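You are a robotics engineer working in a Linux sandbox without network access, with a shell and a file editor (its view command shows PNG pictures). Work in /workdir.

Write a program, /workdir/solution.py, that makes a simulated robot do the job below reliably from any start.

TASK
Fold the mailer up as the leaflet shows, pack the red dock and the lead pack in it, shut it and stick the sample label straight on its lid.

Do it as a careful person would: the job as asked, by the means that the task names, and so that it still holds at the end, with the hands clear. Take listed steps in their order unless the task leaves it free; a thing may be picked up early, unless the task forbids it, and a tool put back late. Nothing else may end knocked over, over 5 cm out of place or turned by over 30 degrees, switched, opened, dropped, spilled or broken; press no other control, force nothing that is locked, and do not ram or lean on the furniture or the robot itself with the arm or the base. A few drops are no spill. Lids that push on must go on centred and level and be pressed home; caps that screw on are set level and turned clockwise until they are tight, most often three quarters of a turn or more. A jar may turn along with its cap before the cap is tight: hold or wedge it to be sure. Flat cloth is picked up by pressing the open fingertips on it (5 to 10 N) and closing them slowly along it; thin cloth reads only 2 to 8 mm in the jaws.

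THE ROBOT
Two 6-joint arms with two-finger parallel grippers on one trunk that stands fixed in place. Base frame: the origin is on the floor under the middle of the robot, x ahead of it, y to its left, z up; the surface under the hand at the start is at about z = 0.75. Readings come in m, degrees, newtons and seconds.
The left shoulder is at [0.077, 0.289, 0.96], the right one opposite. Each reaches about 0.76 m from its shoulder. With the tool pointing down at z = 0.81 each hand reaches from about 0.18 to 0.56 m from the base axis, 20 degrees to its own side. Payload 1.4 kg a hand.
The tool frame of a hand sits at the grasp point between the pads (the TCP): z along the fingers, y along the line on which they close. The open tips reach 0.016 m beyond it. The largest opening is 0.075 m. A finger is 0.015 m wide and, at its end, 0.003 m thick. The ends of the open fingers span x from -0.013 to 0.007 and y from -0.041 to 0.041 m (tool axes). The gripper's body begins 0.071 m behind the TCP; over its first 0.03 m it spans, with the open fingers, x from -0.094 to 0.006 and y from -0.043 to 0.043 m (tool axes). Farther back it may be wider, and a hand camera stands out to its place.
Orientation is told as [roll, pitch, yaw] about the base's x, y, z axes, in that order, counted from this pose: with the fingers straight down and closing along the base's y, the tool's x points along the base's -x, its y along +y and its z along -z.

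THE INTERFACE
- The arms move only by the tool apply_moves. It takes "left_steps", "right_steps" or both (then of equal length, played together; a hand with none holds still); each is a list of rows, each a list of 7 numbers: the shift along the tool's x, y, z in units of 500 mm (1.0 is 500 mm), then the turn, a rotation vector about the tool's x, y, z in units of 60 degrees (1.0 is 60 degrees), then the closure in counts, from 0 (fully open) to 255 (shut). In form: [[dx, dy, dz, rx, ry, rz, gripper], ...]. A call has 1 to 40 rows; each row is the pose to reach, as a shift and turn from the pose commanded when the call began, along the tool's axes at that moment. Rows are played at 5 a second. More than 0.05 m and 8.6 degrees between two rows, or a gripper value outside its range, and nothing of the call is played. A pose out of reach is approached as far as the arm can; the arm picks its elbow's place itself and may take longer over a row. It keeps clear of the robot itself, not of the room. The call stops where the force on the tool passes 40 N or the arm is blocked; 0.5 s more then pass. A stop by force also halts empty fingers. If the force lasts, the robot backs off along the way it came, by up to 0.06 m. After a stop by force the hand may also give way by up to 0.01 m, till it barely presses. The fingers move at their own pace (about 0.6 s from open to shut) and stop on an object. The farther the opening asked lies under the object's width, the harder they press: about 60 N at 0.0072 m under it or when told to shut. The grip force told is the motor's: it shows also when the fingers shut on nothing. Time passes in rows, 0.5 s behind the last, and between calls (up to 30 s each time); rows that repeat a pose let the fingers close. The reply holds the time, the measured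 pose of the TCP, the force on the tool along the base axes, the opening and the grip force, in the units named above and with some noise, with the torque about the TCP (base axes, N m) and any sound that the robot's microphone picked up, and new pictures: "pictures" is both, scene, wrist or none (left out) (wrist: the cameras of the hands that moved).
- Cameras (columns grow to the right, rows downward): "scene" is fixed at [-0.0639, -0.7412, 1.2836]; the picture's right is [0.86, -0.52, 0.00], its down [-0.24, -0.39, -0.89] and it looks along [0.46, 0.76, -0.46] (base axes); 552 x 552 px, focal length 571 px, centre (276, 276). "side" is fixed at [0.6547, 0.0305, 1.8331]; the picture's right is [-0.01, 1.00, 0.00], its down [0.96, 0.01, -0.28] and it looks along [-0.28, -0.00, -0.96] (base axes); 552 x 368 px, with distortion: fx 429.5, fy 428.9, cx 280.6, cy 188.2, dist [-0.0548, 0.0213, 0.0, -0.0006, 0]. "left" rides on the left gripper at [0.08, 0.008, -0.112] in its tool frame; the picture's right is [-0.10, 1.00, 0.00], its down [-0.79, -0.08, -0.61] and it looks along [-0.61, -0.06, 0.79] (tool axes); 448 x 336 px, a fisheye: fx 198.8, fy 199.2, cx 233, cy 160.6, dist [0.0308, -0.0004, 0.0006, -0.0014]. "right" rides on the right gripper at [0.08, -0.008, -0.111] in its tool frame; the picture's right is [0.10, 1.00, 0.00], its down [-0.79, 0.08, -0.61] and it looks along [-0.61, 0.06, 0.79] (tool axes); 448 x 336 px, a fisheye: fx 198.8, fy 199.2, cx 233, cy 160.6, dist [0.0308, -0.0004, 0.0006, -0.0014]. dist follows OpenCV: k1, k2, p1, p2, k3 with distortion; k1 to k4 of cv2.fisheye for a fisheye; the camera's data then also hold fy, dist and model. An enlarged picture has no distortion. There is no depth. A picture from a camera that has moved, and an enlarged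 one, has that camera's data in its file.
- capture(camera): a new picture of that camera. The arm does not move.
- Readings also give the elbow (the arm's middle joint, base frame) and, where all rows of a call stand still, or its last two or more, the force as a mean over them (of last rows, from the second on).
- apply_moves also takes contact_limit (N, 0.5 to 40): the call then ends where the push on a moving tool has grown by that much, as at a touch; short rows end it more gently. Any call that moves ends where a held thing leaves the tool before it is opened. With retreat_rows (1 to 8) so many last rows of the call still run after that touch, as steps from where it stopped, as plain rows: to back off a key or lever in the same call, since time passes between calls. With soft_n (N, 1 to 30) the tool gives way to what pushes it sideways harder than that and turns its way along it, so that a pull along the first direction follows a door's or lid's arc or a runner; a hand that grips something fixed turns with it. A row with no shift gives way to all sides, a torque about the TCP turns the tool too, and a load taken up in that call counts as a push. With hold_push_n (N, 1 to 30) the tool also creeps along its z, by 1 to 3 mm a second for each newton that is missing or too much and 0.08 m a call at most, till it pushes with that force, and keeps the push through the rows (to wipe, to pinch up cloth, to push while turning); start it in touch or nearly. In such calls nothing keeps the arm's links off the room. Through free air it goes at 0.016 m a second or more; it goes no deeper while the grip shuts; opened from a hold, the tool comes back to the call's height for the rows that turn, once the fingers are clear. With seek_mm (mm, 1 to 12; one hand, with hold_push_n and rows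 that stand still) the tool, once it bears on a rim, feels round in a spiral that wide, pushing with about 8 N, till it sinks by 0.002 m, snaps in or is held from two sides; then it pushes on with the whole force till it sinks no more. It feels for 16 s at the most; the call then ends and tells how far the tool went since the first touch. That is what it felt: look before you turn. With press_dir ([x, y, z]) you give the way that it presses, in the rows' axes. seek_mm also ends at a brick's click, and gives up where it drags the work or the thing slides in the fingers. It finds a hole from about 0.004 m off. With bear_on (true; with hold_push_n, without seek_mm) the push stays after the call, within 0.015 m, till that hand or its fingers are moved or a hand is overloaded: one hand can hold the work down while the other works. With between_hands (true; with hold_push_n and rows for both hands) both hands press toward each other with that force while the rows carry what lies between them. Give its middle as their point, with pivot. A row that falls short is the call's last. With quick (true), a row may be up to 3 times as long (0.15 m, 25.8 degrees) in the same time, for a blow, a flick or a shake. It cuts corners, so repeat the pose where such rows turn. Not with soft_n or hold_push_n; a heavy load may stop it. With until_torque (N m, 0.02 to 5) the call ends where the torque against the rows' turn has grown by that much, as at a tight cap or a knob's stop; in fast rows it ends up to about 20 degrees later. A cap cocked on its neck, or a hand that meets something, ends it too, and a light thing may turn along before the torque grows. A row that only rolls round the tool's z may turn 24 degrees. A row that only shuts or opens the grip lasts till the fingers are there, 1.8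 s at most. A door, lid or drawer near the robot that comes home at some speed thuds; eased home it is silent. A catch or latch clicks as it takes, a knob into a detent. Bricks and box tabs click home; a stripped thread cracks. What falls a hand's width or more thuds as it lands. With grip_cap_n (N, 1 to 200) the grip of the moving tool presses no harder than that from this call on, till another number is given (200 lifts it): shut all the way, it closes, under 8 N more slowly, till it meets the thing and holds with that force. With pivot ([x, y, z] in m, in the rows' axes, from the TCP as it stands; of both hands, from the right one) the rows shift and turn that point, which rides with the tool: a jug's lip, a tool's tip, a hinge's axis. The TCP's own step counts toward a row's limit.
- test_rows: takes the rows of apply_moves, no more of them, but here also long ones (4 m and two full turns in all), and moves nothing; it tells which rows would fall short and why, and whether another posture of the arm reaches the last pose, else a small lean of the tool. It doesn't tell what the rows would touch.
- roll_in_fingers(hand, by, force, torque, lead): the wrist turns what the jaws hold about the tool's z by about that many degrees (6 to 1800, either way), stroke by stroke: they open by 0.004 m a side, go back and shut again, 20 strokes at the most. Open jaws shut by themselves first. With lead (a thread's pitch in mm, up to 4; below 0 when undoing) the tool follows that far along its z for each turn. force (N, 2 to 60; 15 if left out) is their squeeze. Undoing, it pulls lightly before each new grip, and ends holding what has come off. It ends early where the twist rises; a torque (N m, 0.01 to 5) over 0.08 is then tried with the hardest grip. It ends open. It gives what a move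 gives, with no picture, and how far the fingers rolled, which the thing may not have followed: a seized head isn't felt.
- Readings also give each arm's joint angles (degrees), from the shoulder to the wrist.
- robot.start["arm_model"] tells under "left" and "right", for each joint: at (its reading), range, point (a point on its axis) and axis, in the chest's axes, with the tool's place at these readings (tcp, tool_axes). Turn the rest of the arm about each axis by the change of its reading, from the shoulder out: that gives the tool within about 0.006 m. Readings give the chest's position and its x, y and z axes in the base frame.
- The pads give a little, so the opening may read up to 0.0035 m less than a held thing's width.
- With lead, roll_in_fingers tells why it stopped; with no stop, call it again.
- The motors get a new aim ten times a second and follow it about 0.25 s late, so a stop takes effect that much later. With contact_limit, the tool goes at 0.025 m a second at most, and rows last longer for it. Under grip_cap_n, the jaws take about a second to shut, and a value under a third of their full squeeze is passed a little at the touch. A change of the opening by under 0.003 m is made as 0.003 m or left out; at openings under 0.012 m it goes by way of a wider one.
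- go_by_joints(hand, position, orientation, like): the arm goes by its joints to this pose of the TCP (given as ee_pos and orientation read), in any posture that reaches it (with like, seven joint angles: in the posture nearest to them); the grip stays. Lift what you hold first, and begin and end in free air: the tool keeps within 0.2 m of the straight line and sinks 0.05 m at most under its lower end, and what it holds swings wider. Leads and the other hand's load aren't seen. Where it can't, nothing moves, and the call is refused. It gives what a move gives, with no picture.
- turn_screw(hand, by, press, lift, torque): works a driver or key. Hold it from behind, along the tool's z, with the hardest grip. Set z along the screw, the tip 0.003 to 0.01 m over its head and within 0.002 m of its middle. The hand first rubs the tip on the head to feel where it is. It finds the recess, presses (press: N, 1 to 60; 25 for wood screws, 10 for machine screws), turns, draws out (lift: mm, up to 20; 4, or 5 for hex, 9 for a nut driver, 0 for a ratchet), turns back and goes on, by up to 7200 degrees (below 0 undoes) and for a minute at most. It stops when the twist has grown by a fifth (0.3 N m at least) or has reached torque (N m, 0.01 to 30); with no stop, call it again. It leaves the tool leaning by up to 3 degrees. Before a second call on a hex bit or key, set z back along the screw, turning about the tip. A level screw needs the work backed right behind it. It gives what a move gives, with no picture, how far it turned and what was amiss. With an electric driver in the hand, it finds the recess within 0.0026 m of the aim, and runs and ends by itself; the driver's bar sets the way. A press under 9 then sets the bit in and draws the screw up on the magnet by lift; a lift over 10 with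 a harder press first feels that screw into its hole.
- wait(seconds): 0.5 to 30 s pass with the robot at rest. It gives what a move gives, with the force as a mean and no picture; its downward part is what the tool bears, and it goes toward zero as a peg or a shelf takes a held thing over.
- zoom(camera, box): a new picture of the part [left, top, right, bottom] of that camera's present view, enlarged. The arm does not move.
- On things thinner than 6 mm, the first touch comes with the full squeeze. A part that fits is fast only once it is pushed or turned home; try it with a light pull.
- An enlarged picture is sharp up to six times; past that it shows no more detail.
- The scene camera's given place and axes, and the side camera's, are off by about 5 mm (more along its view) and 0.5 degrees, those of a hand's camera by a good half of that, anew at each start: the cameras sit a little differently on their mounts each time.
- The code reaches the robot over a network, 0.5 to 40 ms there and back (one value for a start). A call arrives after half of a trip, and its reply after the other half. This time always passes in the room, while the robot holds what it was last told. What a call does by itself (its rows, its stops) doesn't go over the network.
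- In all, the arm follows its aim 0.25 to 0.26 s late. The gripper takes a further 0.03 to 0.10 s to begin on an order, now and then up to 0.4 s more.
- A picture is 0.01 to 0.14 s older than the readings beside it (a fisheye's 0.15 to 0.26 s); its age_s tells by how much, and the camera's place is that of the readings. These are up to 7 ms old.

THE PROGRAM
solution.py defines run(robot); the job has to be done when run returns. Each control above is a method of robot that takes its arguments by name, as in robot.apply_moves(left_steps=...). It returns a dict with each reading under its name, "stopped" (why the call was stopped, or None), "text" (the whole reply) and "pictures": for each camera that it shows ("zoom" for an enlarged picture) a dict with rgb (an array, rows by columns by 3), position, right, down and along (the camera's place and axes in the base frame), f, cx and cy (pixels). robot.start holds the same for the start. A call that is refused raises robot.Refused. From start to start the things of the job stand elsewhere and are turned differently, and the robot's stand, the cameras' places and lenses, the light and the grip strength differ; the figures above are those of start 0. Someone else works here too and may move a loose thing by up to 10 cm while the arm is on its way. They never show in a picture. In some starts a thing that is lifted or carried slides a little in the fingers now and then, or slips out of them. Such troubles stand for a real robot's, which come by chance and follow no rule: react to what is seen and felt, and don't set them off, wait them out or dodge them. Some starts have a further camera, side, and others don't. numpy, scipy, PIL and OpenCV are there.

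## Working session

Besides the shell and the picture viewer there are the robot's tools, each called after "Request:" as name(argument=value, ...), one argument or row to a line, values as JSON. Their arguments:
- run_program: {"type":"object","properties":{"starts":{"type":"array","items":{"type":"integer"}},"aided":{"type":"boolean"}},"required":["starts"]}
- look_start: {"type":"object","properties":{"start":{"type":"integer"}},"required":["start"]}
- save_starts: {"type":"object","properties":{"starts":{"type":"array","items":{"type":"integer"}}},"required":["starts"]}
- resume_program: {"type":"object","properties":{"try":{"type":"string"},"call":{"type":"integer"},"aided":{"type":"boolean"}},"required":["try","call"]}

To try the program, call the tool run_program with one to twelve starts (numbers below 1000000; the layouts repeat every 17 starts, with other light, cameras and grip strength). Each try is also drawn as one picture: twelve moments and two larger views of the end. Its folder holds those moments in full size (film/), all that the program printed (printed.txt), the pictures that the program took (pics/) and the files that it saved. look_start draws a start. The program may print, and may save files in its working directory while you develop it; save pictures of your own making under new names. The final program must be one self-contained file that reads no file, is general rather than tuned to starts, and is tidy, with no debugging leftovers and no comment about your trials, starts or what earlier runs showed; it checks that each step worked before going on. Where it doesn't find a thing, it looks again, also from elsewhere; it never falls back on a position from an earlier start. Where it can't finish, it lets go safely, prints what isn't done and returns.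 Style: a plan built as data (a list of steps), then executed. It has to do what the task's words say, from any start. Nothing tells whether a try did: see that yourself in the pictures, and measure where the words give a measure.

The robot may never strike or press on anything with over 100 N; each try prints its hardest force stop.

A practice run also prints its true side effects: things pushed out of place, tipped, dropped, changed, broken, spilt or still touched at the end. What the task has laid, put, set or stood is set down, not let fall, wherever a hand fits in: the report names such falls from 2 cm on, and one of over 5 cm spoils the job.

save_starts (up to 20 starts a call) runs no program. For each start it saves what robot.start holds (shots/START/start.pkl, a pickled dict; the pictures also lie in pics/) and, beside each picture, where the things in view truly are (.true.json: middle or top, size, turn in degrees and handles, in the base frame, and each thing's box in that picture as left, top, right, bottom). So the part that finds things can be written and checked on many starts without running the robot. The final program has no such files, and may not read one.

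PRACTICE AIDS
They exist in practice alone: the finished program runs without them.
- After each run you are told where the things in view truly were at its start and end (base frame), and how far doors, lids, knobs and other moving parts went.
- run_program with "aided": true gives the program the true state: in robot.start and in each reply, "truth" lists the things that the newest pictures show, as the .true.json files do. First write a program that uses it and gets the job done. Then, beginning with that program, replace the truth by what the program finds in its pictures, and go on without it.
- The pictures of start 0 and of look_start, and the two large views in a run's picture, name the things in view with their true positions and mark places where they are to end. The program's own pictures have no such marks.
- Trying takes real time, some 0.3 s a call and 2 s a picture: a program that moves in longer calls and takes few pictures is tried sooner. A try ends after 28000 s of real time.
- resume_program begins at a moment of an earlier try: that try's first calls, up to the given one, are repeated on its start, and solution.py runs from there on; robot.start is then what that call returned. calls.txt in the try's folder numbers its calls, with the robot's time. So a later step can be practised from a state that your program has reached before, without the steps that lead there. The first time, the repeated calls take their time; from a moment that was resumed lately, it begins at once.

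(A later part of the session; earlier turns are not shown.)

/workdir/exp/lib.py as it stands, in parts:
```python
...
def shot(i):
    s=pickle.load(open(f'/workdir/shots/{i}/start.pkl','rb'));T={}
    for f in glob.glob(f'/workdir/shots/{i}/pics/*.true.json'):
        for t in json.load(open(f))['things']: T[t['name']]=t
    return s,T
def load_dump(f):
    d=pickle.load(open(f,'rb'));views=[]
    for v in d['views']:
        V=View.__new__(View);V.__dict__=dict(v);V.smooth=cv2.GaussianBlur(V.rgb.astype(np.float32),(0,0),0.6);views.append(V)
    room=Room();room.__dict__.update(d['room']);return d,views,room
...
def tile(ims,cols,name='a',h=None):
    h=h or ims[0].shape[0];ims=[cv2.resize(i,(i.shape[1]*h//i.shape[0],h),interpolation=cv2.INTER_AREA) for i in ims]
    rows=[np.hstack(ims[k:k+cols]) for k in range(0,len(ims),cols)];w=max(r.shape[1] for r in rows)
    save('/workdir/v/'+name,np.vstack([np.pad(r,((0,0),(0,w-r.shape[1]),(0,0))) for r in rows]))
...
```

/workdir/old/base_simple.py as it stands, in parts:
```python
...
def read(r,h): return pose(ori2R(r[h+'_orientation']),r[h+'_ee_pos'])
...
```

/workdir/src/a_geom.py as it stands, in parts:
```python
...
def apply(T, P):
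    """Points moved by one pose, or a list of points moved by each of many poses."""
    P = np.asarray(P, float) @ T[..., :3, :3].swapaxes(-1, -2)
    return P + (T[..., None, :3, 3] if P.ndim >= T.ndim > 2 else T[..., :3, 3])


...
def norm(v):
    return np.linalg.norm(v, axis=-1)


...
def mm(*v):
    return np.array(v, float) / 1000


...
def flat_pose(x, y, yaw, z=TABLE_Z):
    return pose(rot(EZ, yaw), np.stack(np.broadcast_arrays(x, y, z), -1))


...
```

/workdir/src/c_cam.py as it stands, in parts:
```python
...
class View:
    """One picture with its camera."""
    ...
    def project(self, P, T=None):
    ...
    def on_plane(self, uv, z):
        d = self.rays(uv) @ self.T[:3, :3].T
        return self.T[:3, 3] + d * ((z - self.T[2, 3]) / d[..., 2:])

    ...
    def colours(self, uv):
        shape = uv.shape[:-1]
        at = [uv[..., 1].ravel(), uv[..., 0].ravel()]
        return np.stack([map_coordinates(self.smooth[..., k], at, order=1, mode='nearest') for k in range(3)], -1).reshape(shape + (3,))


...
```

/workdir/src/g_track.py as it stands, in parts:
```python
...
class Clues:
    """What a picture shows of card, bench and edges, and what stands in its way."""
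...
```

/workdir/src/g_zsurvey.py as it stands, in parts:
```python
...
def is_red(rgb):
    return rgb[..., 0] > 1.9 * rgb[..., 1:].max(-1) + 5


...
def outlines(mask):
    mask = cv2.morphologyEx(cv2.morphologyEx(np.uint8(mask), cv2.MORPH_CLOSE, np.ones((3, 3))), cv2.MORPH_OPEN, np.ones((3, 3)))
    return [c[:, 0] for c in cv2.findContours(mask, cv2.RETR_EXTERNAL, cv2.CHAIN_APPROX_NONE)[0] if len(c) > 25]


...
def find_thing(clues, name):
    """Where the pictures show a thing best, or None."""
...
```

Request:
run_program(
  starts=[35,37,39,41,44,46],
  aided=true,
)

```text
start 35: the program ran to its end; ended at 98 s after 75 calls; force stops 0; side effects: red dock is still touched; picture: runs/064_start35/film.png
truly, at the start (base frame, m): mailer middle [0.475, 0.033, 0.751], turned -146.0 degrees; red dock middle [0.434, -0.323, 0.778], turned 87.0 degrees; mailer inside top [0.477, 0.03, 0.752], turned -146.0 degrees; lead pack middle [0.342, -0.313, 0.764], turned 81.0 degrees; sample label middle [0.56, 0.38, 0.825], turned -138.0 degrees; mailer right inner wall middle [0.324, -0.067, 0.751], turned to -0.0 degrees (shut 90.0, open 0.0); mailer right wall top middle [0.352, -0.049, 0.751], turned to -0.0 degrees (shut 90.0, open 0.0); sample tray middle [0.39, -0.318, 0.756], turned 84.0 degrees; mailer right back ear middle [0.436, -0.09, 0.751], turned to 0.0 degrees (shut 90.0, open 0.0); mailer right outer wall middle [0.381, -0.03, 0.751], turned to -0.0 degrees (shut 90.0, open 0.0); mailer right lid wing middle [0.487, -0.158, 0.751], turned to 0.0 degrees (shut 90.0, open 0.0); mailer right front ear middle [0.346, 0.045, 0.751], turned to -0.0 degrees (shut 90.0, open 0.0); dustpan middle [0.181, 0.803, 0.88], turned -12.0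 degrees; mailer back wall middle [0.521, -0.036, 0.751], turned to -0.0 degrees (shut 90.0, open 0.0); mailer lid middle [0.566, -0.104, 0.751], turned to -0.0 degrees (shut 90.0, open 0.0); label feeder middle [0.589, 0.348, 0.787], turned -138.0 degrees
truly, at the end (base frame, m): mailer middle [0.475, 0.033, 0.751], turned -146.0 degrees; red dock middle [0.387, -0.103, 0.889], turned 60.0 degrees; mailer inside top [0.477, 0.03, 0.752], turned -146.0 degrees; lead pack middle [0.456, 0.015, 0.762], turned 34.0 degrees; sample label middle [0.56, 0.38, 0.825], turned -138.0 degrees; mailer right back ear middle [0.436, -0.09, 0.751], turned to 0.0 degrees (shut 90.0, open 0.0); mailer right wall top middle [0.352, -0.049, 0.751], turned to -0.0 degrees (shut 90.0, open 0.0); mailer right inner wall middle [0.324, -0.067, 0.751], turned to -0.0 degrees (shut 90.0, open 0.0); mailer right outer wall middle [0.381, -0.03, 0.751], turned to 0.0 degrees (shut 90.0, open 0.0); label feeder middle [0.589, 0.348, 0.787], turned -138.0 degrees; mailer right lid wing middle [0.487, -0.158, 0.751], turned to 0.0 degrees (shut 90.0, open 0.0); mailer back wall middle [0.521, -0.036, 0.751], turned to -0.0 degrees (shut 90.0, open 0.0); mailer right front ear middle [0.346, 0.045, 0.751], turned to 0.0 degrees (shut 90.0, open 0.0); mailer lid middle [0.566, -0.104, 0.751], turned to 0.0 degrees (shut 90.0, open 0.0); sample tray middle [0.39, -0.318, 0.756], turned 84.0 degrees; mailer front wall middle [0.429, 0.102, 0.751], turned to 0.0 degrees (shut 90.0, open 0.0)
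truly, parts that move: mailer right inner wall turns from 90 (shut) to 0 (open) degrees: -0 at the start, -0 to -0 on the way, -0 at the end; mailer right wall top turns from 90 (shut) to 0 (open) degrees: -0 at the start, -0 to -0 on the way, -0 at the end; mailer right back ear turns from 90 (shut) to 0 (open) degrees: 0 at the start, 0 to 0 on the way, 0 at the end; mailer right outer wall turns from 90 (shut) to 0 (open) degrees: -0 at the start, -0 to -0 on the way, 0 at the end; mailer right lid wing turns from 90 (shut) to 0 (open) degrees: 0 at the start, 0 to 0 on the way, 0 at the end; mailer right front ear turns from 90 (shut) to 0 (open) degrees: -0 at the start, -0 to -0 on the way, 0 at the end; mailer back wall turns from 90 (shut) to 0 (open) degrees: -0 at the start, -0 to -0 on the way, -0 at the end; mailer lid turns from 90 (shut) to 0 (open) degrees: -0 at the start, -0 to -0 on the way, 0 at the end

start 37: the program ran to its end; ended at 107 s after 78 calls; force stops 0; side effects: none; picture: runs/064_start37/film.png
truly, at the start (base frame, m): mailer middle [0.385, 0.051, 0.751], turned -93.0 degrees; red dock middle [0.487, -0.235, 0.778], turned 164.0 degrees; mailer inside top [0.389, 0.05, 0.752], turned -93.0 degrees; lead pack middle [0.457, -0.323, 0.764], turned 158.0 degrees; sample label middle [0.351, 0.412, 0.825], turned -112.0 degrees; mailer left front ear middle [0.31, 0.156, 0.751], turned to -0.0 degrees (shut 90.0, open 0.0); mailer right inner wall middle [0.375, -0.13, 0.751], turned to -0.0 degrees (shut 90.0, open 0.0); mailer right wall top middle [0.377, -0.097, 0.751], turned to -0.0 degrees (shut 90.0, open 0.0); mailer right front ear middle [0.298, -0.046, 0.751], turned to -0.0 degrees (shut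 90.0, open 0.0); mailer left outer wall middle [0.391, 0.163, 0.751], turned to -0.0 degrees (shut 90.0, open 0.0); mailer right outer wall middle [0.379, -0.062, 0.751], turned to -0.0 degrees (shut 90.0, open 0.0); mailer front wall middle [0.303, 0.055, 0.751], turned to 0.0 degrees (shut 90.0, open 0.0); mailer left wall top middle [0.393, 0.198, 0.751], turned to -0.0 degrees (shut 90.0, open 0.0); mailer left inner wall middle [0.395, 0.231, 0.751], turned to -0.0 degrees (shut 90.0, open 0.0); mailer right back ear middle [0.461, -0.055, 0.751], turned to 0.0 degrees (shut 90.0, open 0.0); mailer left back ear middle [0.472, 0.147, 0.751], turned to 0.0 degrees (shut 90.0, open 0.0)
truly, at the end (base frame, m): mailer middle [0.385, 0.051, 0.751], turned -93.0 degrees; red dock middle [0.397, 0.075, 0.776], turned 85.0 degrees; mailer inside top [0.389, 0.05, 0.752], turned -93.0 degrees; lead pack middle [0.396, 0.023, 0.762], turned 88.0 degrees; sample label middle [0.351, 0.412, 0.825], turned -112.0 degrees; mailer right inner wall middle [0.375, -0.13, 0.751], turned to -0.0 degrees (shut 90.0, open 0.0); mailer right wall top middle [0.377, -0.097, 0.751], turned to -0.0 degrees (shut 90.0, open 0.0); mailer right outer wall middle [0.379, -0.062, 0.751], turned to 0.0 degrees (shut 90.0, open 0.0); label feeder middle [0.391, 0.396, 0.787], turned -112.0 degrees; mailer right front ear middle [0.298, -0.046, 0.751], turned to 0.0 degrees (shut 90.0, open 0.0); mailer right back ear middle [0.461, -0.055, 0.751], turned to 0.0 degrees (shut 90.0, open 0.0); mailer front wall middle [0.303, 0.055, 0.751], turned to 0.0 degrees (shut 90.0, open 0.0); mailer right lid wing middle [0.545, -0.055, 0.751], turned to 0.0 degrees (shut 90.0, open 0.0); sample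 tray middle [0.473, -0.277, 0.756], turned 161.0 degrees; mailer back wall middle [0.468, 0.046, 0.751], turned to 0.0 degrees (shut 90.0, open 0.0); mailer lid middle [0.55, 0.041, 0.751], turned to -0.0 degrees (shut 90.0, open 0.0)
truly, parts that move: mailer left front ear turns from 90 (shut) to 0 (open) degrees: -0 at the start, -0 to -0 on the way, 0 at the end; mailer right inner wall turns from 90 (shut) to 0 (open) degrees: -0 at the start, -0 to -0 on the way, -0 at the end; mailer right wall top turns from 90 (shut) to 0 (open) degrees: -0 at the start, -0 to -0 on the way, -0 at the end; mailer right front ear turns from 90 (shut) to 0 (open) degrees: -0 at the start, -0 to -0 on the way, 0 at the end; mailer left outer wall turns from 90 (shut) to 0 (open) degrees: -0 at the start, -0 to -0 on the way, 0 at the end; mailer right outer wall turns from 90 (shut) to 0 (open) degrees: -0 at the start, -0 to -0 on the way, 0 at the end; mailer front wall turns from 90 (shut) to 0 (open) degrees: 0 at the start, 0 to 0 on the way, 0 at the end; mailer left wall top turns from 90 (shut) to 0 (open) degrees: -0 at the start, -0 to -0 on the way, -0 at the end

start 39: the program ran to its end; ended at 98 s after 74 calls; force stops 0; side effects: red dock is still touched; picture: runs/064_start39/film.png
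truly, at the start (base frame, m): mailer middle [0.398, 0.147, 0.751], turned -76.0 degrees; red dock middle [0.532, -0.17, 0.779], turned -2.0 degrees; mailer inside top [0.402, 0.148, 0.752], turned -76.0 degrees; lead pack middle [0.539, -0.077, 0.765], turned -8.0 degrees; sample label middle [0.277, 0.476, 0.825], turned -60.0 degrees; mailer left front ear middle [0.296, 0.225, 0.751], turned to -0.0 degrees (shut 90.0, open 0.0); mailer left outer wall middle [0.372, 0.256, 0.751], turned to -0.0 degrees (shut 90.0, open 0.0); mailer left wall top middle [0.364, 0.29, 0.751], turned to -0.0 degrees (shut 90.0, open 0.0); mailer left inner wall middle [0.356, 0.322, 0.751], turned to -0.0 degrees (shut 90.0, open 0.0); mailer front wall middle [0.318, 0.127, 0.751], turned to -0.0 degrees (shut 90.0, open 0.0); mailer left back ear middle [0.454, 0.264, 0.751], turned to -0.0 degrees (shut 90.0, open 0.0); mailer back wall middle [0.479, 0.166, 0.751], turned to 0.0 degrees (shut 90.0, open 0.0); mailer right front ear middle [0.343, 0.029, 0.751], turned to -0.0 degrees (shut 90.0, open 0.0); label feeder middle [0.314, 0.498, 0.787], turned -60.0 degrees; mailer left lid wing middle [0.536, 0.279, 0.751], turned to 0.0 degrees (shut 90.0, open 0.0); mailer right outer wall middle [0.425, 0.037, 0.751], turned to 0.1 degrees (shut 90.0, open 0.0)
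truly, at the end (base frame, m): mailer middle [0.398, 0.147, 0.751], turned -76.0 degrees; red dock middle [0.403, -0.018, 0.885], turned -86.0 degrees; mailer inside top [0.402, 0.148, 0.752], turned -76.0 degrees; lead pack middle [0.415, 0.122, 0.762], turned -76.0 degrees; sample label middle [0.277, 0.476, 0.825], turned -60.0 degrees; mailer right inner wall middle [0.441, -0.029, 0.751], turned to -0.1 degrees (shut 90.0, open 0.0); mailer right wall top middle [0.433, 0.003, 0.751], turned to -0.1 degrees (shut 90.0, open 0.0); mailer right outer wall middle [0.425, 0.037, 0.751], turned to 0.1 degrees (shut 90.0, open 0.0); mailer right front ear middle [0.343, 0.029, 0.751], turned to 0.0 degrees (shut 90.0, open 0.0); label feeder middle [0.314, 0.498, 0.787], turned -60.0 degrees; mailer right back ear middle [0.501, 0.068, 0.751], turned to 0.0 degrees (shut 90.0, open 0.0); sample tray middle [0.535, -0.125, 0.757], turned -5.0 degrees; mailer front wall middle [0.318, 0.127, 0.751], turned to 0.0 degrees (shut 90.0, open 0.0); mailer back wall middle [0.479, 0.166, 0.751], turned to 0.0 degrees (shut 90.0, open 0.0); mailer right lid wing middle [0.582, 0.092, 0.751], turned to 0.0 degrees (shut 90.0, open 0.0); mailer left inner wall middle [0.356, 0.322, 0.751], turned to -0.0 degrees (shut 90.0, open 0.0)
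truly, parts that move: mailer left front ear turns from 90 (shut) to 0 (open) degrees: -0 at the start, -0 to -0 on the way, -0 at the end; mailer left outer wall turns from 90 (shut) to 0 (open) degrees: -0 at the start, -0 to -0 on the way, 0 at the end; mailer left wall top turns from 90 (shut) to 0 (open) degrees: -0 at the start, -0 to -0 on the way, -0 at the end; mailer left inner wall turns from 90 (shut) to 0 (open) degrees: -0 at the start, -0 to -0 on the way, -0 at the end; mailer front wall turns from 90 (shut) to 0 (open) degrees: -0 at the start, -0 to -0 on the way, 0 at the end; mailer left back ear turns from 90 (shut) to 0 (open) degrees: -0 at the start, -0 to -0 on the way, 0 at the end; mailer back wall turns from 90 (shut) to 0 (open) degrees: 0 at the start, 0 to 0 on the way, 0 at the end; mailer right front ear turns from 90 (shut) to 0 (open) degrees: -0 at the start, -0 to -0 on the way, 0 at the end

start 41: the program ran to its end; ended at 76 s after 65 calls; force stops 0; side effects: red dock is still touched; lead pack was dropped, not set down; lead pack was let fall 12 cm into its place; picture: runs/064_start41/film.png
truly, at the start (base frame, m): mailer middle [0.453, 0.157, 0.751], turned -102.0 degrees; red dock middle [0.5, -0.262, 0.778], turned 32.0 degrees; mailer inside top [0.457, 0.157, 0.752], turned -102.0 degrees; lead pack middle [0.455, -0.181, 0.764], turned 26.0 degrees; sample label middle [0.46, 0.447, 0.825], turned -57.0 degrees; mailer front wall middle [0.372, 0.174, 0.751], turned to 0.0 degrees (shut 90.0, open 0.0); mailer left front ear middle [0.394, 0.272, 0.751], turned to -0.0 degrees (shut 90.0, open 0.0); mailer right front ear middle [0.353, 0.075, 0.751], turned to -0.0 degrees (shut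 90.0, open 0.0); mailer left outer wall middle [0.476, 0.268, 0.751], turned to -0.0 degrees (shut 90.0, open 0.0); mailer left wall top middle [0.483, 0.302, 0.751], turned to -0.0 degrees (shut 90.0, open 0.0); mailer left inner wall middle [0.489, 0.335, 0.751], turned to -0.0 degrees (shut 90.0, open 0.0); mailer right outer wall middle [0.43, 0.047, 0.751], turned to -0.0 degrees (shut 90.0, open 0.0); mailer back wall middle [0.534, 0.141, 0.751], turned to -0.0 degrees (shut 90.0, open 0.0); mailer left back ear middle [0.553, 0.24, 0.751], turned to 0.0 degrees (shut 90.0, open 0.0); mailer right inner wall middle [0.417, -0.02, 0.751], turned to -0.0 degrees (shut 90.0, open 0.0); mailer right wall top middle [0.423, 0.013, 0.751], turned to -0.0 degrees (shut 90.0, open 0.0)
truly, at the end (base frame, m): mailer middle [0.453, 0.157, 0.751], turned -102.0 degrees; red dock middle [0.426, -0.004, 0.882], turned 82.0 degrees; mailer inside top [0.457, 0.157, 0.752], turned -102.0 degrees; lead pack middle [0.474, -0.081, 0.761], turned 60.0 degrees; sample label middle [0.46, 0.447, 0.825], turned -57.0 degrees; mailer right inner wall middle [0.417, -0.02, 0.751], turned to 0.0 degrees (shut 90.0, open 0.0); mailer right wall top middle [0.423, 0.013, 0.751], turned to -0.0 degrees (shut 90.0, open 0.0); mailer right outer wall middle [0.43, 0.047, 0.751], turned to 0.0 degrees (shut 90.0, open 0.0); mailer right back ear middle [0.512, 0.042, 0.751], turned to 0.0 degrees (shut 90.0, open 0.0); mailer right front ear middle [0.353, 0.075, 0.751], turned to -0.0 degrees (shut 90.0, open 0.0); mailer back wall middle [0.534, 0.141, 0.751], turned to 0.0 degrees (shut 90.0, open 0.0); mailer right lid wing middle [0.596, 0.03, 0.751], turned to 0.0 degrees (shut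 90.0, open 0.0); mailer front wall middle [0.372, 0.174, 0.751], turned to -0.0 degrees (shut 90.0, open 0.0); mailer left outer wall middle [0.476, 0.268, 0.751], turned to -0.0 degrees (shut 90.0, open 0.0); mailer left back ear middle [0.553, 0.24, 0.751], turned to 0.0 degrees (shut 90.0, open 0.0); mailer left front ear middle [0.394, 0.272, 0.751], turned to -0.0 degrees (shut 90.0, open 0.0)
truly, parts that move: mailer front wall turns from 90 (shut) to 0 (open) degrees: 0 at the start, 0 to 0 on the way, -0 at the end; mailer left front ear turns from 90 (shut) to 0 (open) degrees: -0 at the start, -0 to -0 on the way, -0 at the end; mailer right front ear turns from 90 (shut) to 0 (open) degrees: -0 at the start, -0 to -0 on the way, -0 at the end; mailer left outer wall turns from 90 (shut) to 0 (open) degrees: -0 at the start, -0 to -0 on the way, -0 at the end; mailer left wall top turns from 90 (shut) to 0 (open) degrees: -0 at the start, -0 to -0 on the way, -0 at the end; mailer left inner wall turns from 90 (shut) to 0 (open) degrees: -0 at the start, -0 to -0 on the way, -0 at the end; mailer right outer wall turns from 90 (shut) to 0 (open) degrees: -0 at the start, -0 to -0 on the way, 0 at the end; mailer back wall turns from 90 (shut) to 0 (open) degrees: -0 at the start, -0 to -0 on the way, 0 at the end

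start 44: the program ran to its end; ended at 99 s after 71 calls; force stops 0; side effects: red dock is still touched; picture: runs/064_start44/film.png
truly, at the start (base frame, m): mailer middle [0.288, 0.114, 0.751], turned -62.0 degrees; red dock middle [0.484, -0.221, 0.778], turned 28.0 degrees; mailer inside top [0.291, 0.116, 0.752], turned -62.0 degrees; lead pack middle [0.445, -0.137, 0.764], turned 22.0 degrees; sample label middle [0.218, 0.475, 0.825], turned -91.0 degrees; mailer right front ear middle [0.264, -0.013, 0.751], turned to -0.0 degrees (shut 90.0, open 0.0); mailer left back ear middle [0.312, 0.241, 0.751], turned to 0.0 degrees (shut 90.0, open 0.0); mailer back wall middle [0.361, 0.153, 0.751], turned to -0.0 degrees (shut 90.0, open 0.0); mailer right outer wall middle [0.341, 0.014, 0.751], turned to -0.0 degrees (shut 90.0, open 0.0); mailer right wall top middle [0.357, -0.016, 0.751], turned to -0.0 degrees (shut 90.0, open 0.0); mailer left lid wing middle [0.389, 0.277, 0.751], turned to 0.0 degrees (shut 90.0, open 0.0); mailer right inner wall middle [0.373, -0.046, 0.751], turned to -0.0 degrees (shut 90.0, open 0.0); mailer lid middle [0.434, 0.191, 0.751], turned to -0.0 degrees (shut 90.0, open 0.0); mailer left outer wall middle [0.235, 0.214, 0.751], turned to -0.0 degrees (shut 90.0, open 0.0); mailer front wall middle [0.215, 0.075, 0.751], turned to 0.0 degrees (shut 90.0, open 0.0); mailer left wall top middle [0.219, 0.244, 0.751], turned to -0.0 degrees (shut 90.0, open 0.0)
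truly, at the end (base frame, m): mailer middle [0.288, 0.114, 0.751], turned -62.0 degrees; red dock middle [0.315, -0.028, 0.881], turned 105.0 degrees; mailer inside top [0.291, 0.116, 0.752], turned -62.0 degrees; lead pack middle [0.306, 0.091, 0.762], turned 121.0 degrees; sample label middle [0.218, 0.475, 0.825], turned -91.0 degrees; mailer right wall top middle [0.357, -0.016, 0.751], turned to -0.0 degrees (shut 90.0, open 0.0); mailer right outer wall middle [0.341, 0.014, 0.751], turned to 0.0 degrees (shut 90.0, open 0.0); mailer right front ear middle [0.264, -0.013, 0.751], turned to 0.0 degrees (shut 90.0, open 0.0); mailer right inner wall middle [0.373, -0.046, 0.751], turned to -0.0 degrees (shut 90.0, open 0.0); mailer left inner wall middle [0.203, 0.273, 0.751], turned to -0.0 degrees (shut 90.0, open 0.0); mailer left wall top middle [0.219, 0.244, 0.751], turned to -0.0 degrees (shut 90.0, open 0.0); mailer left outer wall middle [0.235, 0.214, 0.751], turned to 0.0 degrees (shut 90.0, open 0.0); mailer left back ear middle [0.312, 0.241, 0.751], turned to 0.0 degrees (shut 90.0, open 0.0); mailer right back ear middle [0.407, 0.063, 0.751], turned to 0.0 degrees (shut 90.0, open 0.0); mailer front wall middle [0.215, 0.075, 0.751], turned to 0.0 degrees (shut 90.0, open 0.0); mailer left front ear middle [0.169, 0.165, 0.751], turned to 0.0 degrees (shut 90.0, open 0.0)
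truly, parts that move: mailer right front ear turns from 90 (shut) to 0 (open) degrees: -0 at the start, -0 to -0 on the way, 0 at the end; mailer left back ear turns from 90 (shut) to 0 (open) degrees: 0 at the start, 0 to 0 on the way, 0 at the end; mailer back wall turns from 90 (shut) to 0 (open) degrees: -0 at the start, -0 to -0 on the way, 0 at the end; mailer right outer wall turns from 90 (shut) to 0 (open) degrees: -0 at the start, -0 to -0 on the way, 0 at the end; mailer right wall top turns from 90 (shut) to 0 (open) degrees: -0 at the start, -0 to -0 on the way, -0 at the end; mailer left lid wing turns from 90 (shut) to 0 (open) degrees: 0 at the start, 0 to 0 on the way, -0 at the end; mailer right inner wall turns from 90 (shut) to 0 (open) degrees: -0 at the start, -0 to -0 on the way, -0 at the end; mailer lid turns from 90 (shut) to 0 (open) degrees: -0 at the start, -0 to -0 on the way, -0 at the end

start 46: the program ran to its end; ended at 79 s after 72 calls; force stops 0; side effects: none; picture: runs/064_start46/film.png
truly, at the start (base frame, m): mailer middle [0.405, 0.094, 0.751], turned -108.0 degrees; red dock middle [0.565, -0.184, 0.778], turned 82.0 degrees; mailer inside top [0.409, 0.093, 0.752], turned -108.0 degrees; lead pack middle [0.474, -0.165, 0.764], turned 76.0 degrees; sample label middle [0.412, 0.49, 0.825], turned -84.0 degrees; mailer left front ear middle [0.36, 0.215, 0.751], turned to -0.0 degrees (shut 90.0, open 0.0); mailer front wall middle [0.327, 0.12, 0.751], turned to 0.0 degrees (shut 90.0, open 0.0); mailer left outer wall middle [0.441, 0.201, 0.751], turned to -0.0 degrees (shut 90.0, open 0.0); mailer left wall top middle [0.451, 0.234, 0.751], turned to -0.0 degrees (shut 90.0, open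 0.0); mailer left inner wall middle [0.462, 0.266, 0.751], turned to -0.0 degrees (shut 90.0, open 0.0); mailer right front ear middle [0.297, 0.024, 0.751], turned to -0.0 degrees (shut 90.0, open 0.0); mailer left back ear middle [0.514, 0.164, 0.751], turned to 0.0 degrees (shut 90.0, open 0.0); mailer back wall middle [0.484, 0.068, 0.751], turned to -0.0 degrees (shut 90.0, open 0.0); mailer right outer wall middle [0.37, -0.014, 0.751], turned to -0.0 degrees (shut 90.0, open 0.0); mailer right wall top middle [0.359, -0.046, 0.751], turned to -0.0 degrees (shut 90.0, open 0.0); mailer right back ear middle [0.451, -0.027, 0.751], turned to 0.0 degrees (shut 90.0, open 0.0)
truly, at the end (base frame, m): mailer middle [0.405, 0.094, 0.751], turned -108.0 degrees; red dock middle [0.565, -0.184, 0.778], turned 82.0 degrees; mailer inside top [0.409, 0.093, 0.752], turned -108.0 degrees; lead pack middle [0.396, 0.064, 0.762], turned 72.0 degrees; sample label middle [0.412, 0.49, 0.825], turned -84.0 degrees; label feeder middle [0.455, 0.494, 0.787], turned -84.0 degrees; mailer right inner wall middle [0.349, -0.078, 0.751], turned to -0.0 degrees (shut 90.0, open 0.0); mailer right wall top middle [0.359, -0.046, 0.751], turned to -0.0 degrees (shut 90.0, open 0.0); mailer right outer wall middle [0.37, -0.014, 0.751], turned to 0.0 degrees (shut 90.0, open 0.0); mailer right back ear middle [0.451, -0.027, 0.751], turned to 0.0 degrees (shut 90.0, open 0.0); mailer right front ear middle [0.297, 0.024, 0.751], turned to 0.0 degrees (shut 90.0, open 0.0); mailer right lid wing middle [0.532, -0.05, 0.751], turned to 0.0 degrees (shut 90.0, open 0.0); mailer back wall middle [0.484, 0.068, 0.751], turned to 0.0 degrees (shut 90.0, open 0.0); sample tray middle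 [0.521, -0.175, 0.756], turned 79.0 degrees; mailer left inner wall middle [0.462, 0.266, 0.751], turned to -0.0 degrees (shut 90.0, open 0.0); mailer front wall middle [0.327, 0.12, 0.751], turned to -0.0 degrees (shut 90.0, open 0.0)
truly, parts that move: mailer left front ear turns from 90 (shut) to 0 (open) degrees: -0 at the start, -0 to -0 on the way, 0 at the end; mailer front wall turns from 90 (shut) to 0 (open) degrees: 0 at the start, 0 to 0 on the way, -0 at the end; mailer left outer wall turns from 90 (shut) to 0 (open) degrees: -0 at the start, -0 to -0 on the way, 0 at the end; mailer left wall top turns from 90 (shut) to 0 (open) degrees: -0 at the start, -0 to -0 on the way, -0 at the end; mailer left inner wall turns from 90 (shut) to 0 (open) degrees: -0 at the start, -0 to -0 on the way, -0 at the end; mailer right front ear turns from 90 (shut) to 0 (open) degrees: -0 at the start, -0 to -0 on the way, 0 at the end; mailer left back ear turns from 90 (shut) to 0 (open) degrees: 0 at the start, 0 to 0 on the way, 0 at the end; mailer back wall turns from 90 (shut) to 0 (open) degrees: -0 at the start, -0 to -0 on the way, 0 at the end
```

```bash
cd /workdir; for d in runs/064*; do echo "-- $d"; grep -v '^fixed\|^cal' $d/log.txt | cut -c1-130 | tr -s ' ' | tr '\n' ';' ; echo; done
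```

```text
-- runs/064_start35
 find tray 2.6; find dock 5.7; find pack 1.6; find label 3.6;## pack; plan right 0.0 [0. 0.]; find pack 1.1; close [-2.2 -1.6] -0.0; load 35.1 14.2; plan right 0.14 [1.4]; load 34.8 13.5; near 0.45 [-0.4 3.7 2.3] [ 0.3 0.3 -0.6]; 3 @53 [ 1. -2. -6.] [] [] w 35 26;## dock; plan right 0.0 [0. 0.]; find dock 4.6; close [-4.4 -3.2] 6.8; load 40.3 23.7; plan right 2.78 [3.6];TROUBLE the right hand cannot reach [0.5 0.03 0.86];== @66 t86 q0.55/1 M 478 21 -57; find pack 7.0; find dock 7.0; find label 3.5;label (array([1.8, 0.1]), np.float64(96.3)); ! 73 the left forearm leant on something, up to 12 N; find label 4.7;label (array([-0.4, 2.5]), np.float64(98.5));
-- runs/064_start37
 find tray 2.2; find dock 5.7; find pack 2.2; find label 2.7;## pack; plan right 0.0 [0. 0.]; find pack 1.8; close [1.2 4.2] 2.0; load 35.2 9.7; plan right 0.0 [0.]; load 35.2 10.1; near 0.45 [-0.4 3.4 2.4] [ 0.1 -0. -0. ]; 3 @50 [-1. 0. -7.] [] [] w 35 26;## dock; plan right 0.0 [0. 0.]; find dock 4.5; close [3.1 4.3] -0.3; load 40.5 23.4; plan right 0.0 [0.]; load 40.5 23.6; near 0.48 [-2.5 3.5 0.9] [ 0.1 -0. -0. ]; 3 @63 [ 0. 0. -5.] [] [] w 40 30;== @69 t94 q0.59/1 M 375 45 -4; find pack 7.0; find dock 4.3; inside dock [10.2 31.1] -0.9; find label 3.8;label (array([-0.1, 0.6]), np.float64(95.1)); ! 76 the left forearm leant on something, up to 43 N; ! 76 hardest press of base, trunk or arm so far: 43 N; ! 76 stops so far: 1; ! 76 stopped in row 23 (left hand): the arm was blocked (forearm on something outside); the commanded pose is now the measured ; ! 77 the left forearm leant on something, up to 10 N; ! 77 hardest press of base, trunk or arm so far: 43 N; ! 77 stops so far: 1; ! 78 hardest press of base, trunk or arm so far: 43 N; ! 78 stops so far: 1;l(arm,T);T=find_thing(close_up(rig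,arm,apply(L,mm(0,0,75)),0.06),'label'); File "solution.py", line 1994, in close_up; whole = rig.hand_view(arm); File "solution.py", line 794, in hand_view; self.flush(); File "solution.py", line 673, in flush; raise Trouble('a move fell short: %s' % (reply['stopped'] or 'out of reach'));<run_path>.Trouble: a move fell short: stopped in row 23 (left hand): the arm was blocked (forearm on something outside); the comm;;
-- runs/064_start39
 find tray 3.3; find dock 6.4; find pack 3.4; find label 2.2;## pack; plan right 0.0 [0. 0.]; find pack 1.3; close [ 4.4 -4. ] 2.0; load 35.4 10.0; plan right 0.0 [0.]; load 35.4 9.7; near 0.45 [-2.5 2.5 0.3] [ 0.3 -0.1 0.1]; 3 @51 [ 0. -1. -4.] [] [] w 35 26;## dock; plan right 0.0 [0. 0.]; find dock 1.4; close [19.6 2.3] 6.7; load 39.9 23.2; plan right 2.27 [3.2];TROUBLE the right hand cannot reach [0.41 0.17 0.86];== @65 t87 q0.53/1 M 409 142 13; find pack 7.0; find dock 7.0; find label 1.3;label (array([-6.1, -0.1]), np.float64(178.8)); ! 72 the left forearm leant on something, up to 13 N; ! 72 stops so far: 1; ! 72 stopped in row 15 (left hand): the arm was blocked (forearm on something outside); the commanded pose is now the measured ; ! 73 stops so far: 1; ! 74 stops so far: 1;l(arm,T);T=find_thing(close_up(rig,arm,apply(L,mm(0,0,75)),0.06),'label'); File "solution.py", line 1994, in close_up; whole = rig.hand_view(arm); File "solution.py", line 794, in hand_view; self.flush(); File "solution.py", line 673, in flush; raise Trouble('a move fell short: %s' % (reply['stopped'] or 'out of reach'));<run_path>.Trouble: a move fell short: stopped in row 15 (left hand): the arm was blocked (forearm on something outside); the comm;;
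-- runs/064_start41
 find tray 3.7; find dock 2.9; find pack 3.0; find label 3.0;## pack; plan right 0.0 [0. 0.]; find pack 1.1; close [1.3 1.8] -1.1; load 35.4 11.0; plan right 2.5 [3.5];TROUBLE the right hand cannot reach [0.45 0.13 0.84];## dock; plan right 0.0 [0. 0.]; ! 51 heard: thud; find dock 4.9; close [ 1. -3.7] 8.1; load 39.9 22.2; plan right 4.46 [3.6];TROUBLE the right hand cannot reach [0.46 0.18 0.86];== @62 t74 q0.50/1 M 445 157 -12; find pack 7.0; find dock 7.0;
-- runs/064_start44
 find tray 3.9; find dock 3.3; find pack 2.3; find label 2.7;## pack; plan right 0.0 [0. 0.]; find pack 3.6; close [ 5.5 -0.9] -3.8; load 35.7 10.3; plan right 0.36 [1.1]; load 35.7 10.1; near 0.54 [-1.3 3.5 -0.8] [-0.4 -0.1 0.2]; 3 @51 [ 0. -1. -3.] [] [] w 36 26;## dock; plan right 0.0 [0. 0.]; find dock 6.1; close [4.4 1.1] 9.9; load 40.0 20.8; plan right 1.9 [2.3]; load 40.0 21.7; near 0.49 [-0. 2.3 -1.3] [-0.4 -0.2 -0.1]; ! 65 right hand out of reach, approached as far as the arm can: row 8 (row 8: the arm would meet the robot's body; short by 0.0;TROUBLE a move fell short: out of reach; ! 69 left hand out of reach, approached as far as the arm can: row 6 (row 6: the arm would meet the robot's body; short by 0.00;ine 2284, in main; look_inside(rig); File "solution.py", line 2073, in look_inside; look(rig); File "solution.py", line 1152, in look; clues = watch(rig, swing); File "solution.py", line 1141, in watch; views = [rig.hand_view(arm) for arm in arms]; File "solution.py", line 794, in hand_view; self.flush(); File "solution.py", line 673, in flush; raise Trouble('a move fell short: %s' % (reply['stopped'] or 'out of reach'));<run_path>.Trouble: a move fell short: out of reach;;
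-- runs/064_start46
 find tray 5.0; find dock 4.3; find pack 4.1; find label 2.8;## pack; plan right 0.0 [0. 0.]; find pack 3.0; close [5.8 0.7] -0.8; load 35.0 13.3; plan right 0.0 [0.]; load 35.0 12.9; near 0.43 [5.3 7. 2.1] [ 0.8 -0.1 -0.2]; 3 @56 [ 1. -1. -7.] [] [] w 35 26;## dock; plan right 0.0 [0. 0.]; find dock 7.0;TROUBLE the dock is not where it was;== @66 t74 q0.52/1 M 414 86 -19; find pack 7.0; find dock 7.0; find label 0.9;label (array([-6. , 0.1]), np.float64(178.4));
```

```bash
cd /workdir && ls runs/064_start37/film | tail -4; cat > /tmp/m.py <<'E'
exec(open('/workdir/exp/lib.py').read())
fs=sorted(glob.glob('/workdir/runs/064_start37/film/*'))
ims=[cv2.imread(f)[...,::-1] for f in fs if 'end' in f or 'large' in f][:2] or [cv2.imread(f)[...,::-1] for f in fs[-2:]]
d,views,room=load_dump(sorted(glob.glob('/workdir/runs/064_start37/close_*'))[-1])
ims+=[views[0].rgb]
ims+=[shot(i)[0]['pictures']['scene']['rgb'] for i in(1,2,5)]+[shot(3)[0]['pictures']['side']['rgb']]
tile(ims,4,'a',480)
E
python3 /tmp/m.py
```

```text
08_73s.png
09_90s.png
10_96s.png
11_107s.png
```

View /workdir/v/a.png

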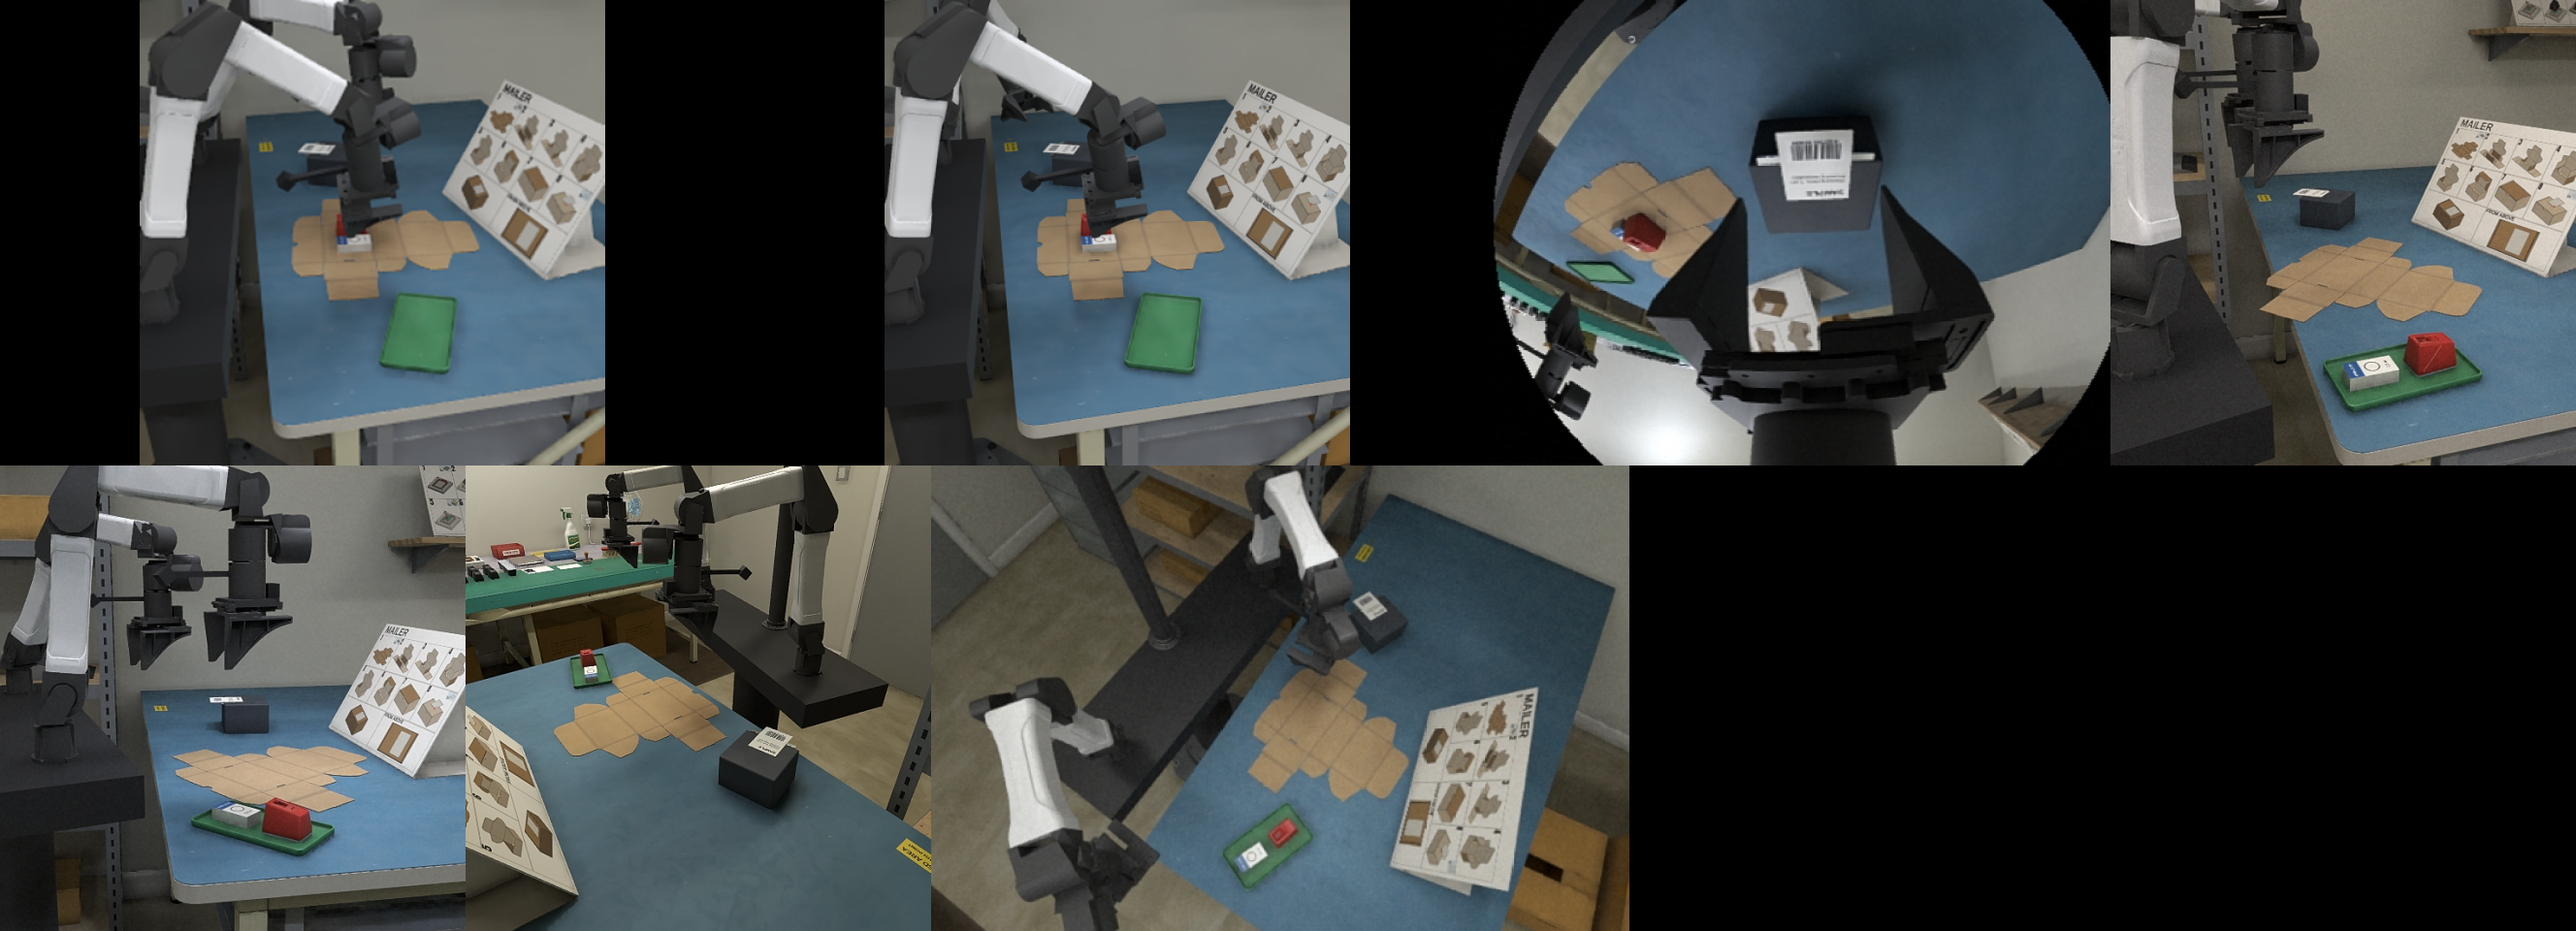

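```bash
cd /workdir && cat > /tmp/m.py <<'E'
exec(open('/workdir/exp/lib.py').read())
ims=[]
for f in sorted(glob.glob('/workdir/runs/064_*/close_*')):
    d,views,room=load_dump(f);im=views[1].rgb.copy();cv2.putText(im,f[23:25]+'/'+f[-7:-4],(4,20),0,0.7,(255,255,0),2);ims.append(im)
tile(ims,6,'a',250)
E
python3 /tmp/m.py
```

```text
(no output)
```

View /workdir/v/a.png

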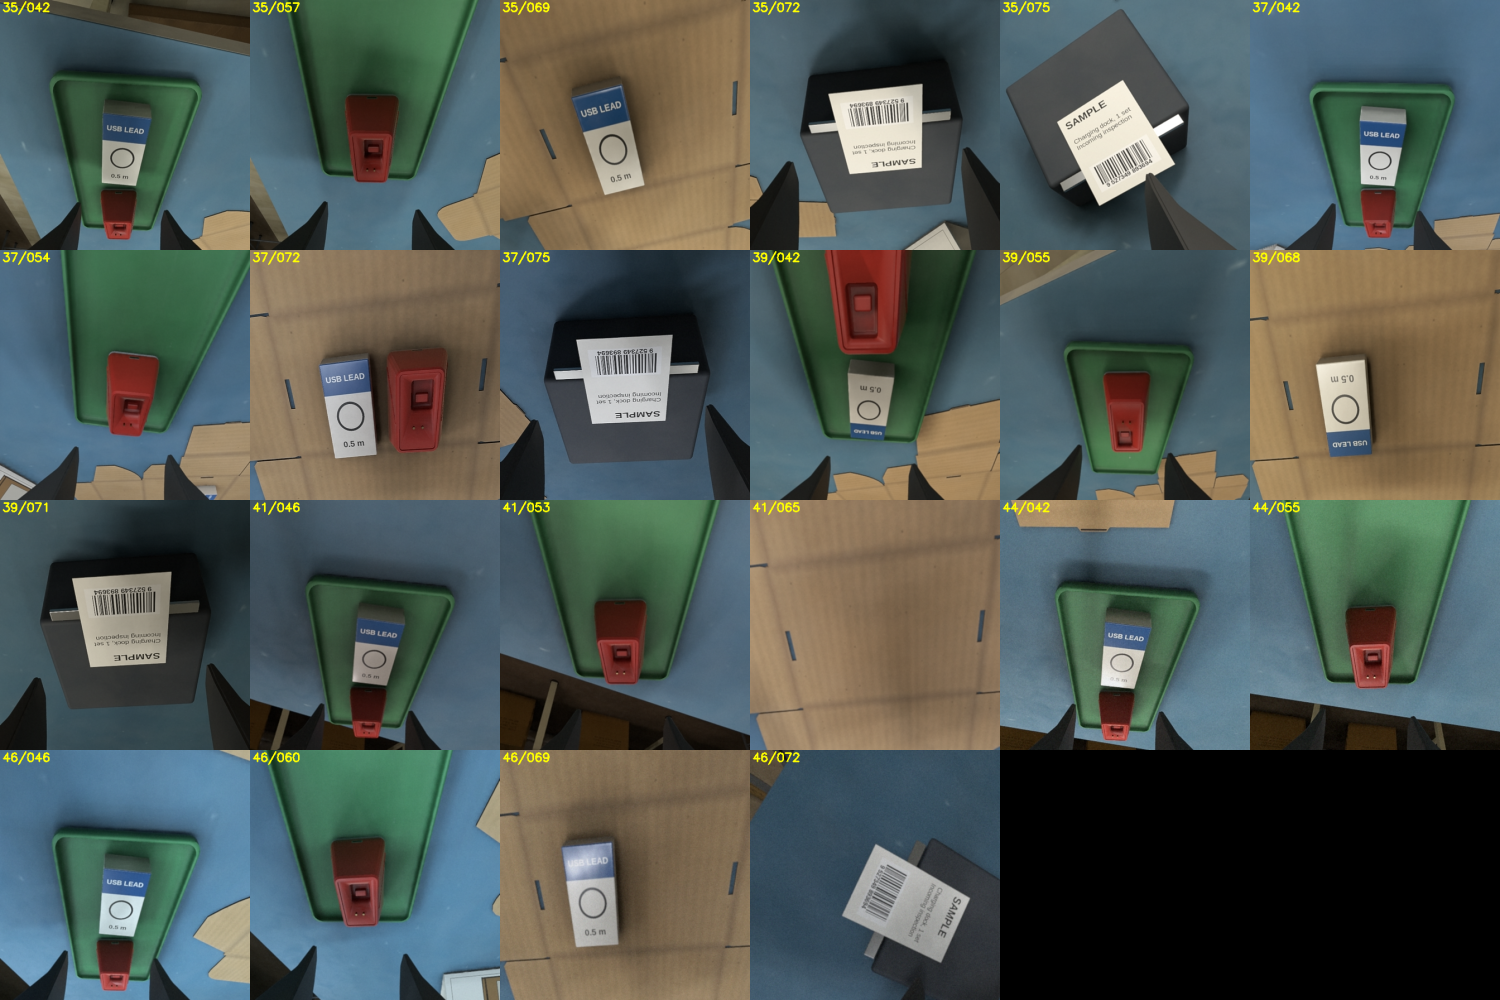

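```bash
cd /workdir && cat > /tmp/m.py <<'E'
exec(open('/workdir/exp/lib.py').read())
S=[]
for f in '35/057 37/054 37/072 39/055 41/053 44/055 46/060'.split():
    d,views,room=load_dump('/workdir/runs/064_start%s/close_%s.pkl'%tuple(f.split('/')));V=views[1]
    o=max(outlines(is_red(V.smooth)),key=len);S.append((V,o[::len(o)//50],None))
for i in range(0,17,2):
    s,T=shot(i)
    for cam in('scene','side'):
        if cam in s['pictures']:
            V=View(s['pictures'][cam]);t=T['red dock'];uv=V.project(t['centre'])
            os_=[o for o in outlines(is_red(V.smooth)) if norm(o.mean(0)-uv)<10 and len(o)>110]
            if os_: S.append((V,os_[0][::3],t))
def shape(p): return np.array([[x,s*y,z] for s in(1,-1) for x,y,z in[(p[0],p[1],p[2]),(-p[0],p[1],p[2]),(p[3],p[4],p[5]),(-p[6],p[7],p[8])]])/1000
def res(V,o,C,x):
    P=apply(flat_pose(*x),C);E=ConvexHull(V.project(P)).equations
    return ((o@E[:,:2].T+E[:,2]).max(1)+0.5)*norm(P[0]-V.T[:3,3])/V.f[0]*1000
p=np.array([32,21,7,27,15,51,27,16,42.]);X=[]
for V,o,t in S:
    m=V.on_plane(o.mean(0),0.778);X.append(min((least_squares(lambda x:res(V,o,shape(p),x),[*m[:2],y],x_scale=[1,1,1500],max_nfev=12) for y in range(0,360,45)),key=lambda f:f.cost).x)
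f=least_squares(lambda z:np.concatenate([res(V,o,shape(z[:9]),x) for (V,o,t),x in zip(S,z[9:].reshape(-1,3))]+[0.3*(z[:9]-p)]),np.r_[p,np.ravel(X)],x_scale=np.r_[np.ones(9),[.001,.001,1.5]*len(S)],loss='soft_l1',max_nfev=20)
print(f.x[:9])
for (V,o,t),x in zip(S,f.x[9:].reshape(-1,3)): print(abs(res(V,o,shape(f.x[:9]),x)).mean().round(2),x,t and (t['centre'],t['yaw']+90))
for f,pts in {'35/042':[(170,230),(215,282),(30,300),(225,195)],'37/042':[(215,230),(235,282),(30,300),(240,205)],'41/046':[(215,228),(215,270),(30,300),(230,198)],'44/042':[(215,228),(215,285),(30,300),(230,205)],'46/046':[(215,232),(215,285),(30,300),(230,198)]}.items():
    d,views,room=load_dump('/workdir/runs/064_start%s/close_%s.pkl'%tuple(f.split('/')));V=views[1];T=find_thing([Clues(V,d['balls'],[])],'pack')
    print(f,[V.colours(V.project(apply(T,mm(*q)))).round().astype(int).tolist() for q in[(-32,0,24),(-19,0,24),(-9,12,24),(32,0,24),(0,90,0)]])
E
cd /tmp; python3 /tmp/m.py
```

```text
[29.423 19.323 10.137 27.366 14.285 53.124 27.419 15.234 43.533]
0.39 [  0.423  -0.336 177.41 ] None
0.77 [  0.469  -0.242 253.73 ] None
0.94 [  0.388   0.076 175.149] None
0.55 [ 0.538 -0.174 89.078] None
0.6 [  0.485  -0.259 120.686] None
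3.06 [  0.475  -0.22  115.135] None
6.26 [  0.548  -0.2   161.875] None
0.97 [  0.241  -0.258 -16.745] ([0.244, -0.265, 0.778], -16.0)
0.72 [  0.354  -0.501 133.159] ([0.367, -0.479, 0.778], 124.0)
0.95 [  0.363  -0.196 299.844] ([0.366, -0.193, 0.778], -63.0)
0.65 [  0.352  -0.441 159.185] ([0.355, -0.444, 0.778], 158.0)
0.47 [  0.48   -0.224 118.732] ([0.484, -0.221, 0.778], 118.0)
1.04 [  0.561  -0.188 165.725] ([0.565, -0.183, 0.778], 172.0)
1.01 [  0.524  -0.238 247.145] ([0.529, -0.246, 0.778], 247.0)
35/042 [[38, 64, 94], [38, 64, 92], [177, 175, 161], [180, 180, 167], [82, 114, 129]]
37/042 [[36, 73, 121], [38, 73, 120], [195, 195, 192], [122, 134, 124], [80, 110, 134]]
41/046 [[39, 62, 97], [41, 62, 92], [145, 136, 128], [123, 116, 110], [70, 92, 110]]
44/042 [[61, 91, 133], [77, 99, 132], [207, 203, 191], [56, 63, 53], [91, 121, 140]]
46/046 [[52, 90, 143], [170, 193, 209], [209, 230, 235], [24, 48, 37], [94, 142, 178]]
```

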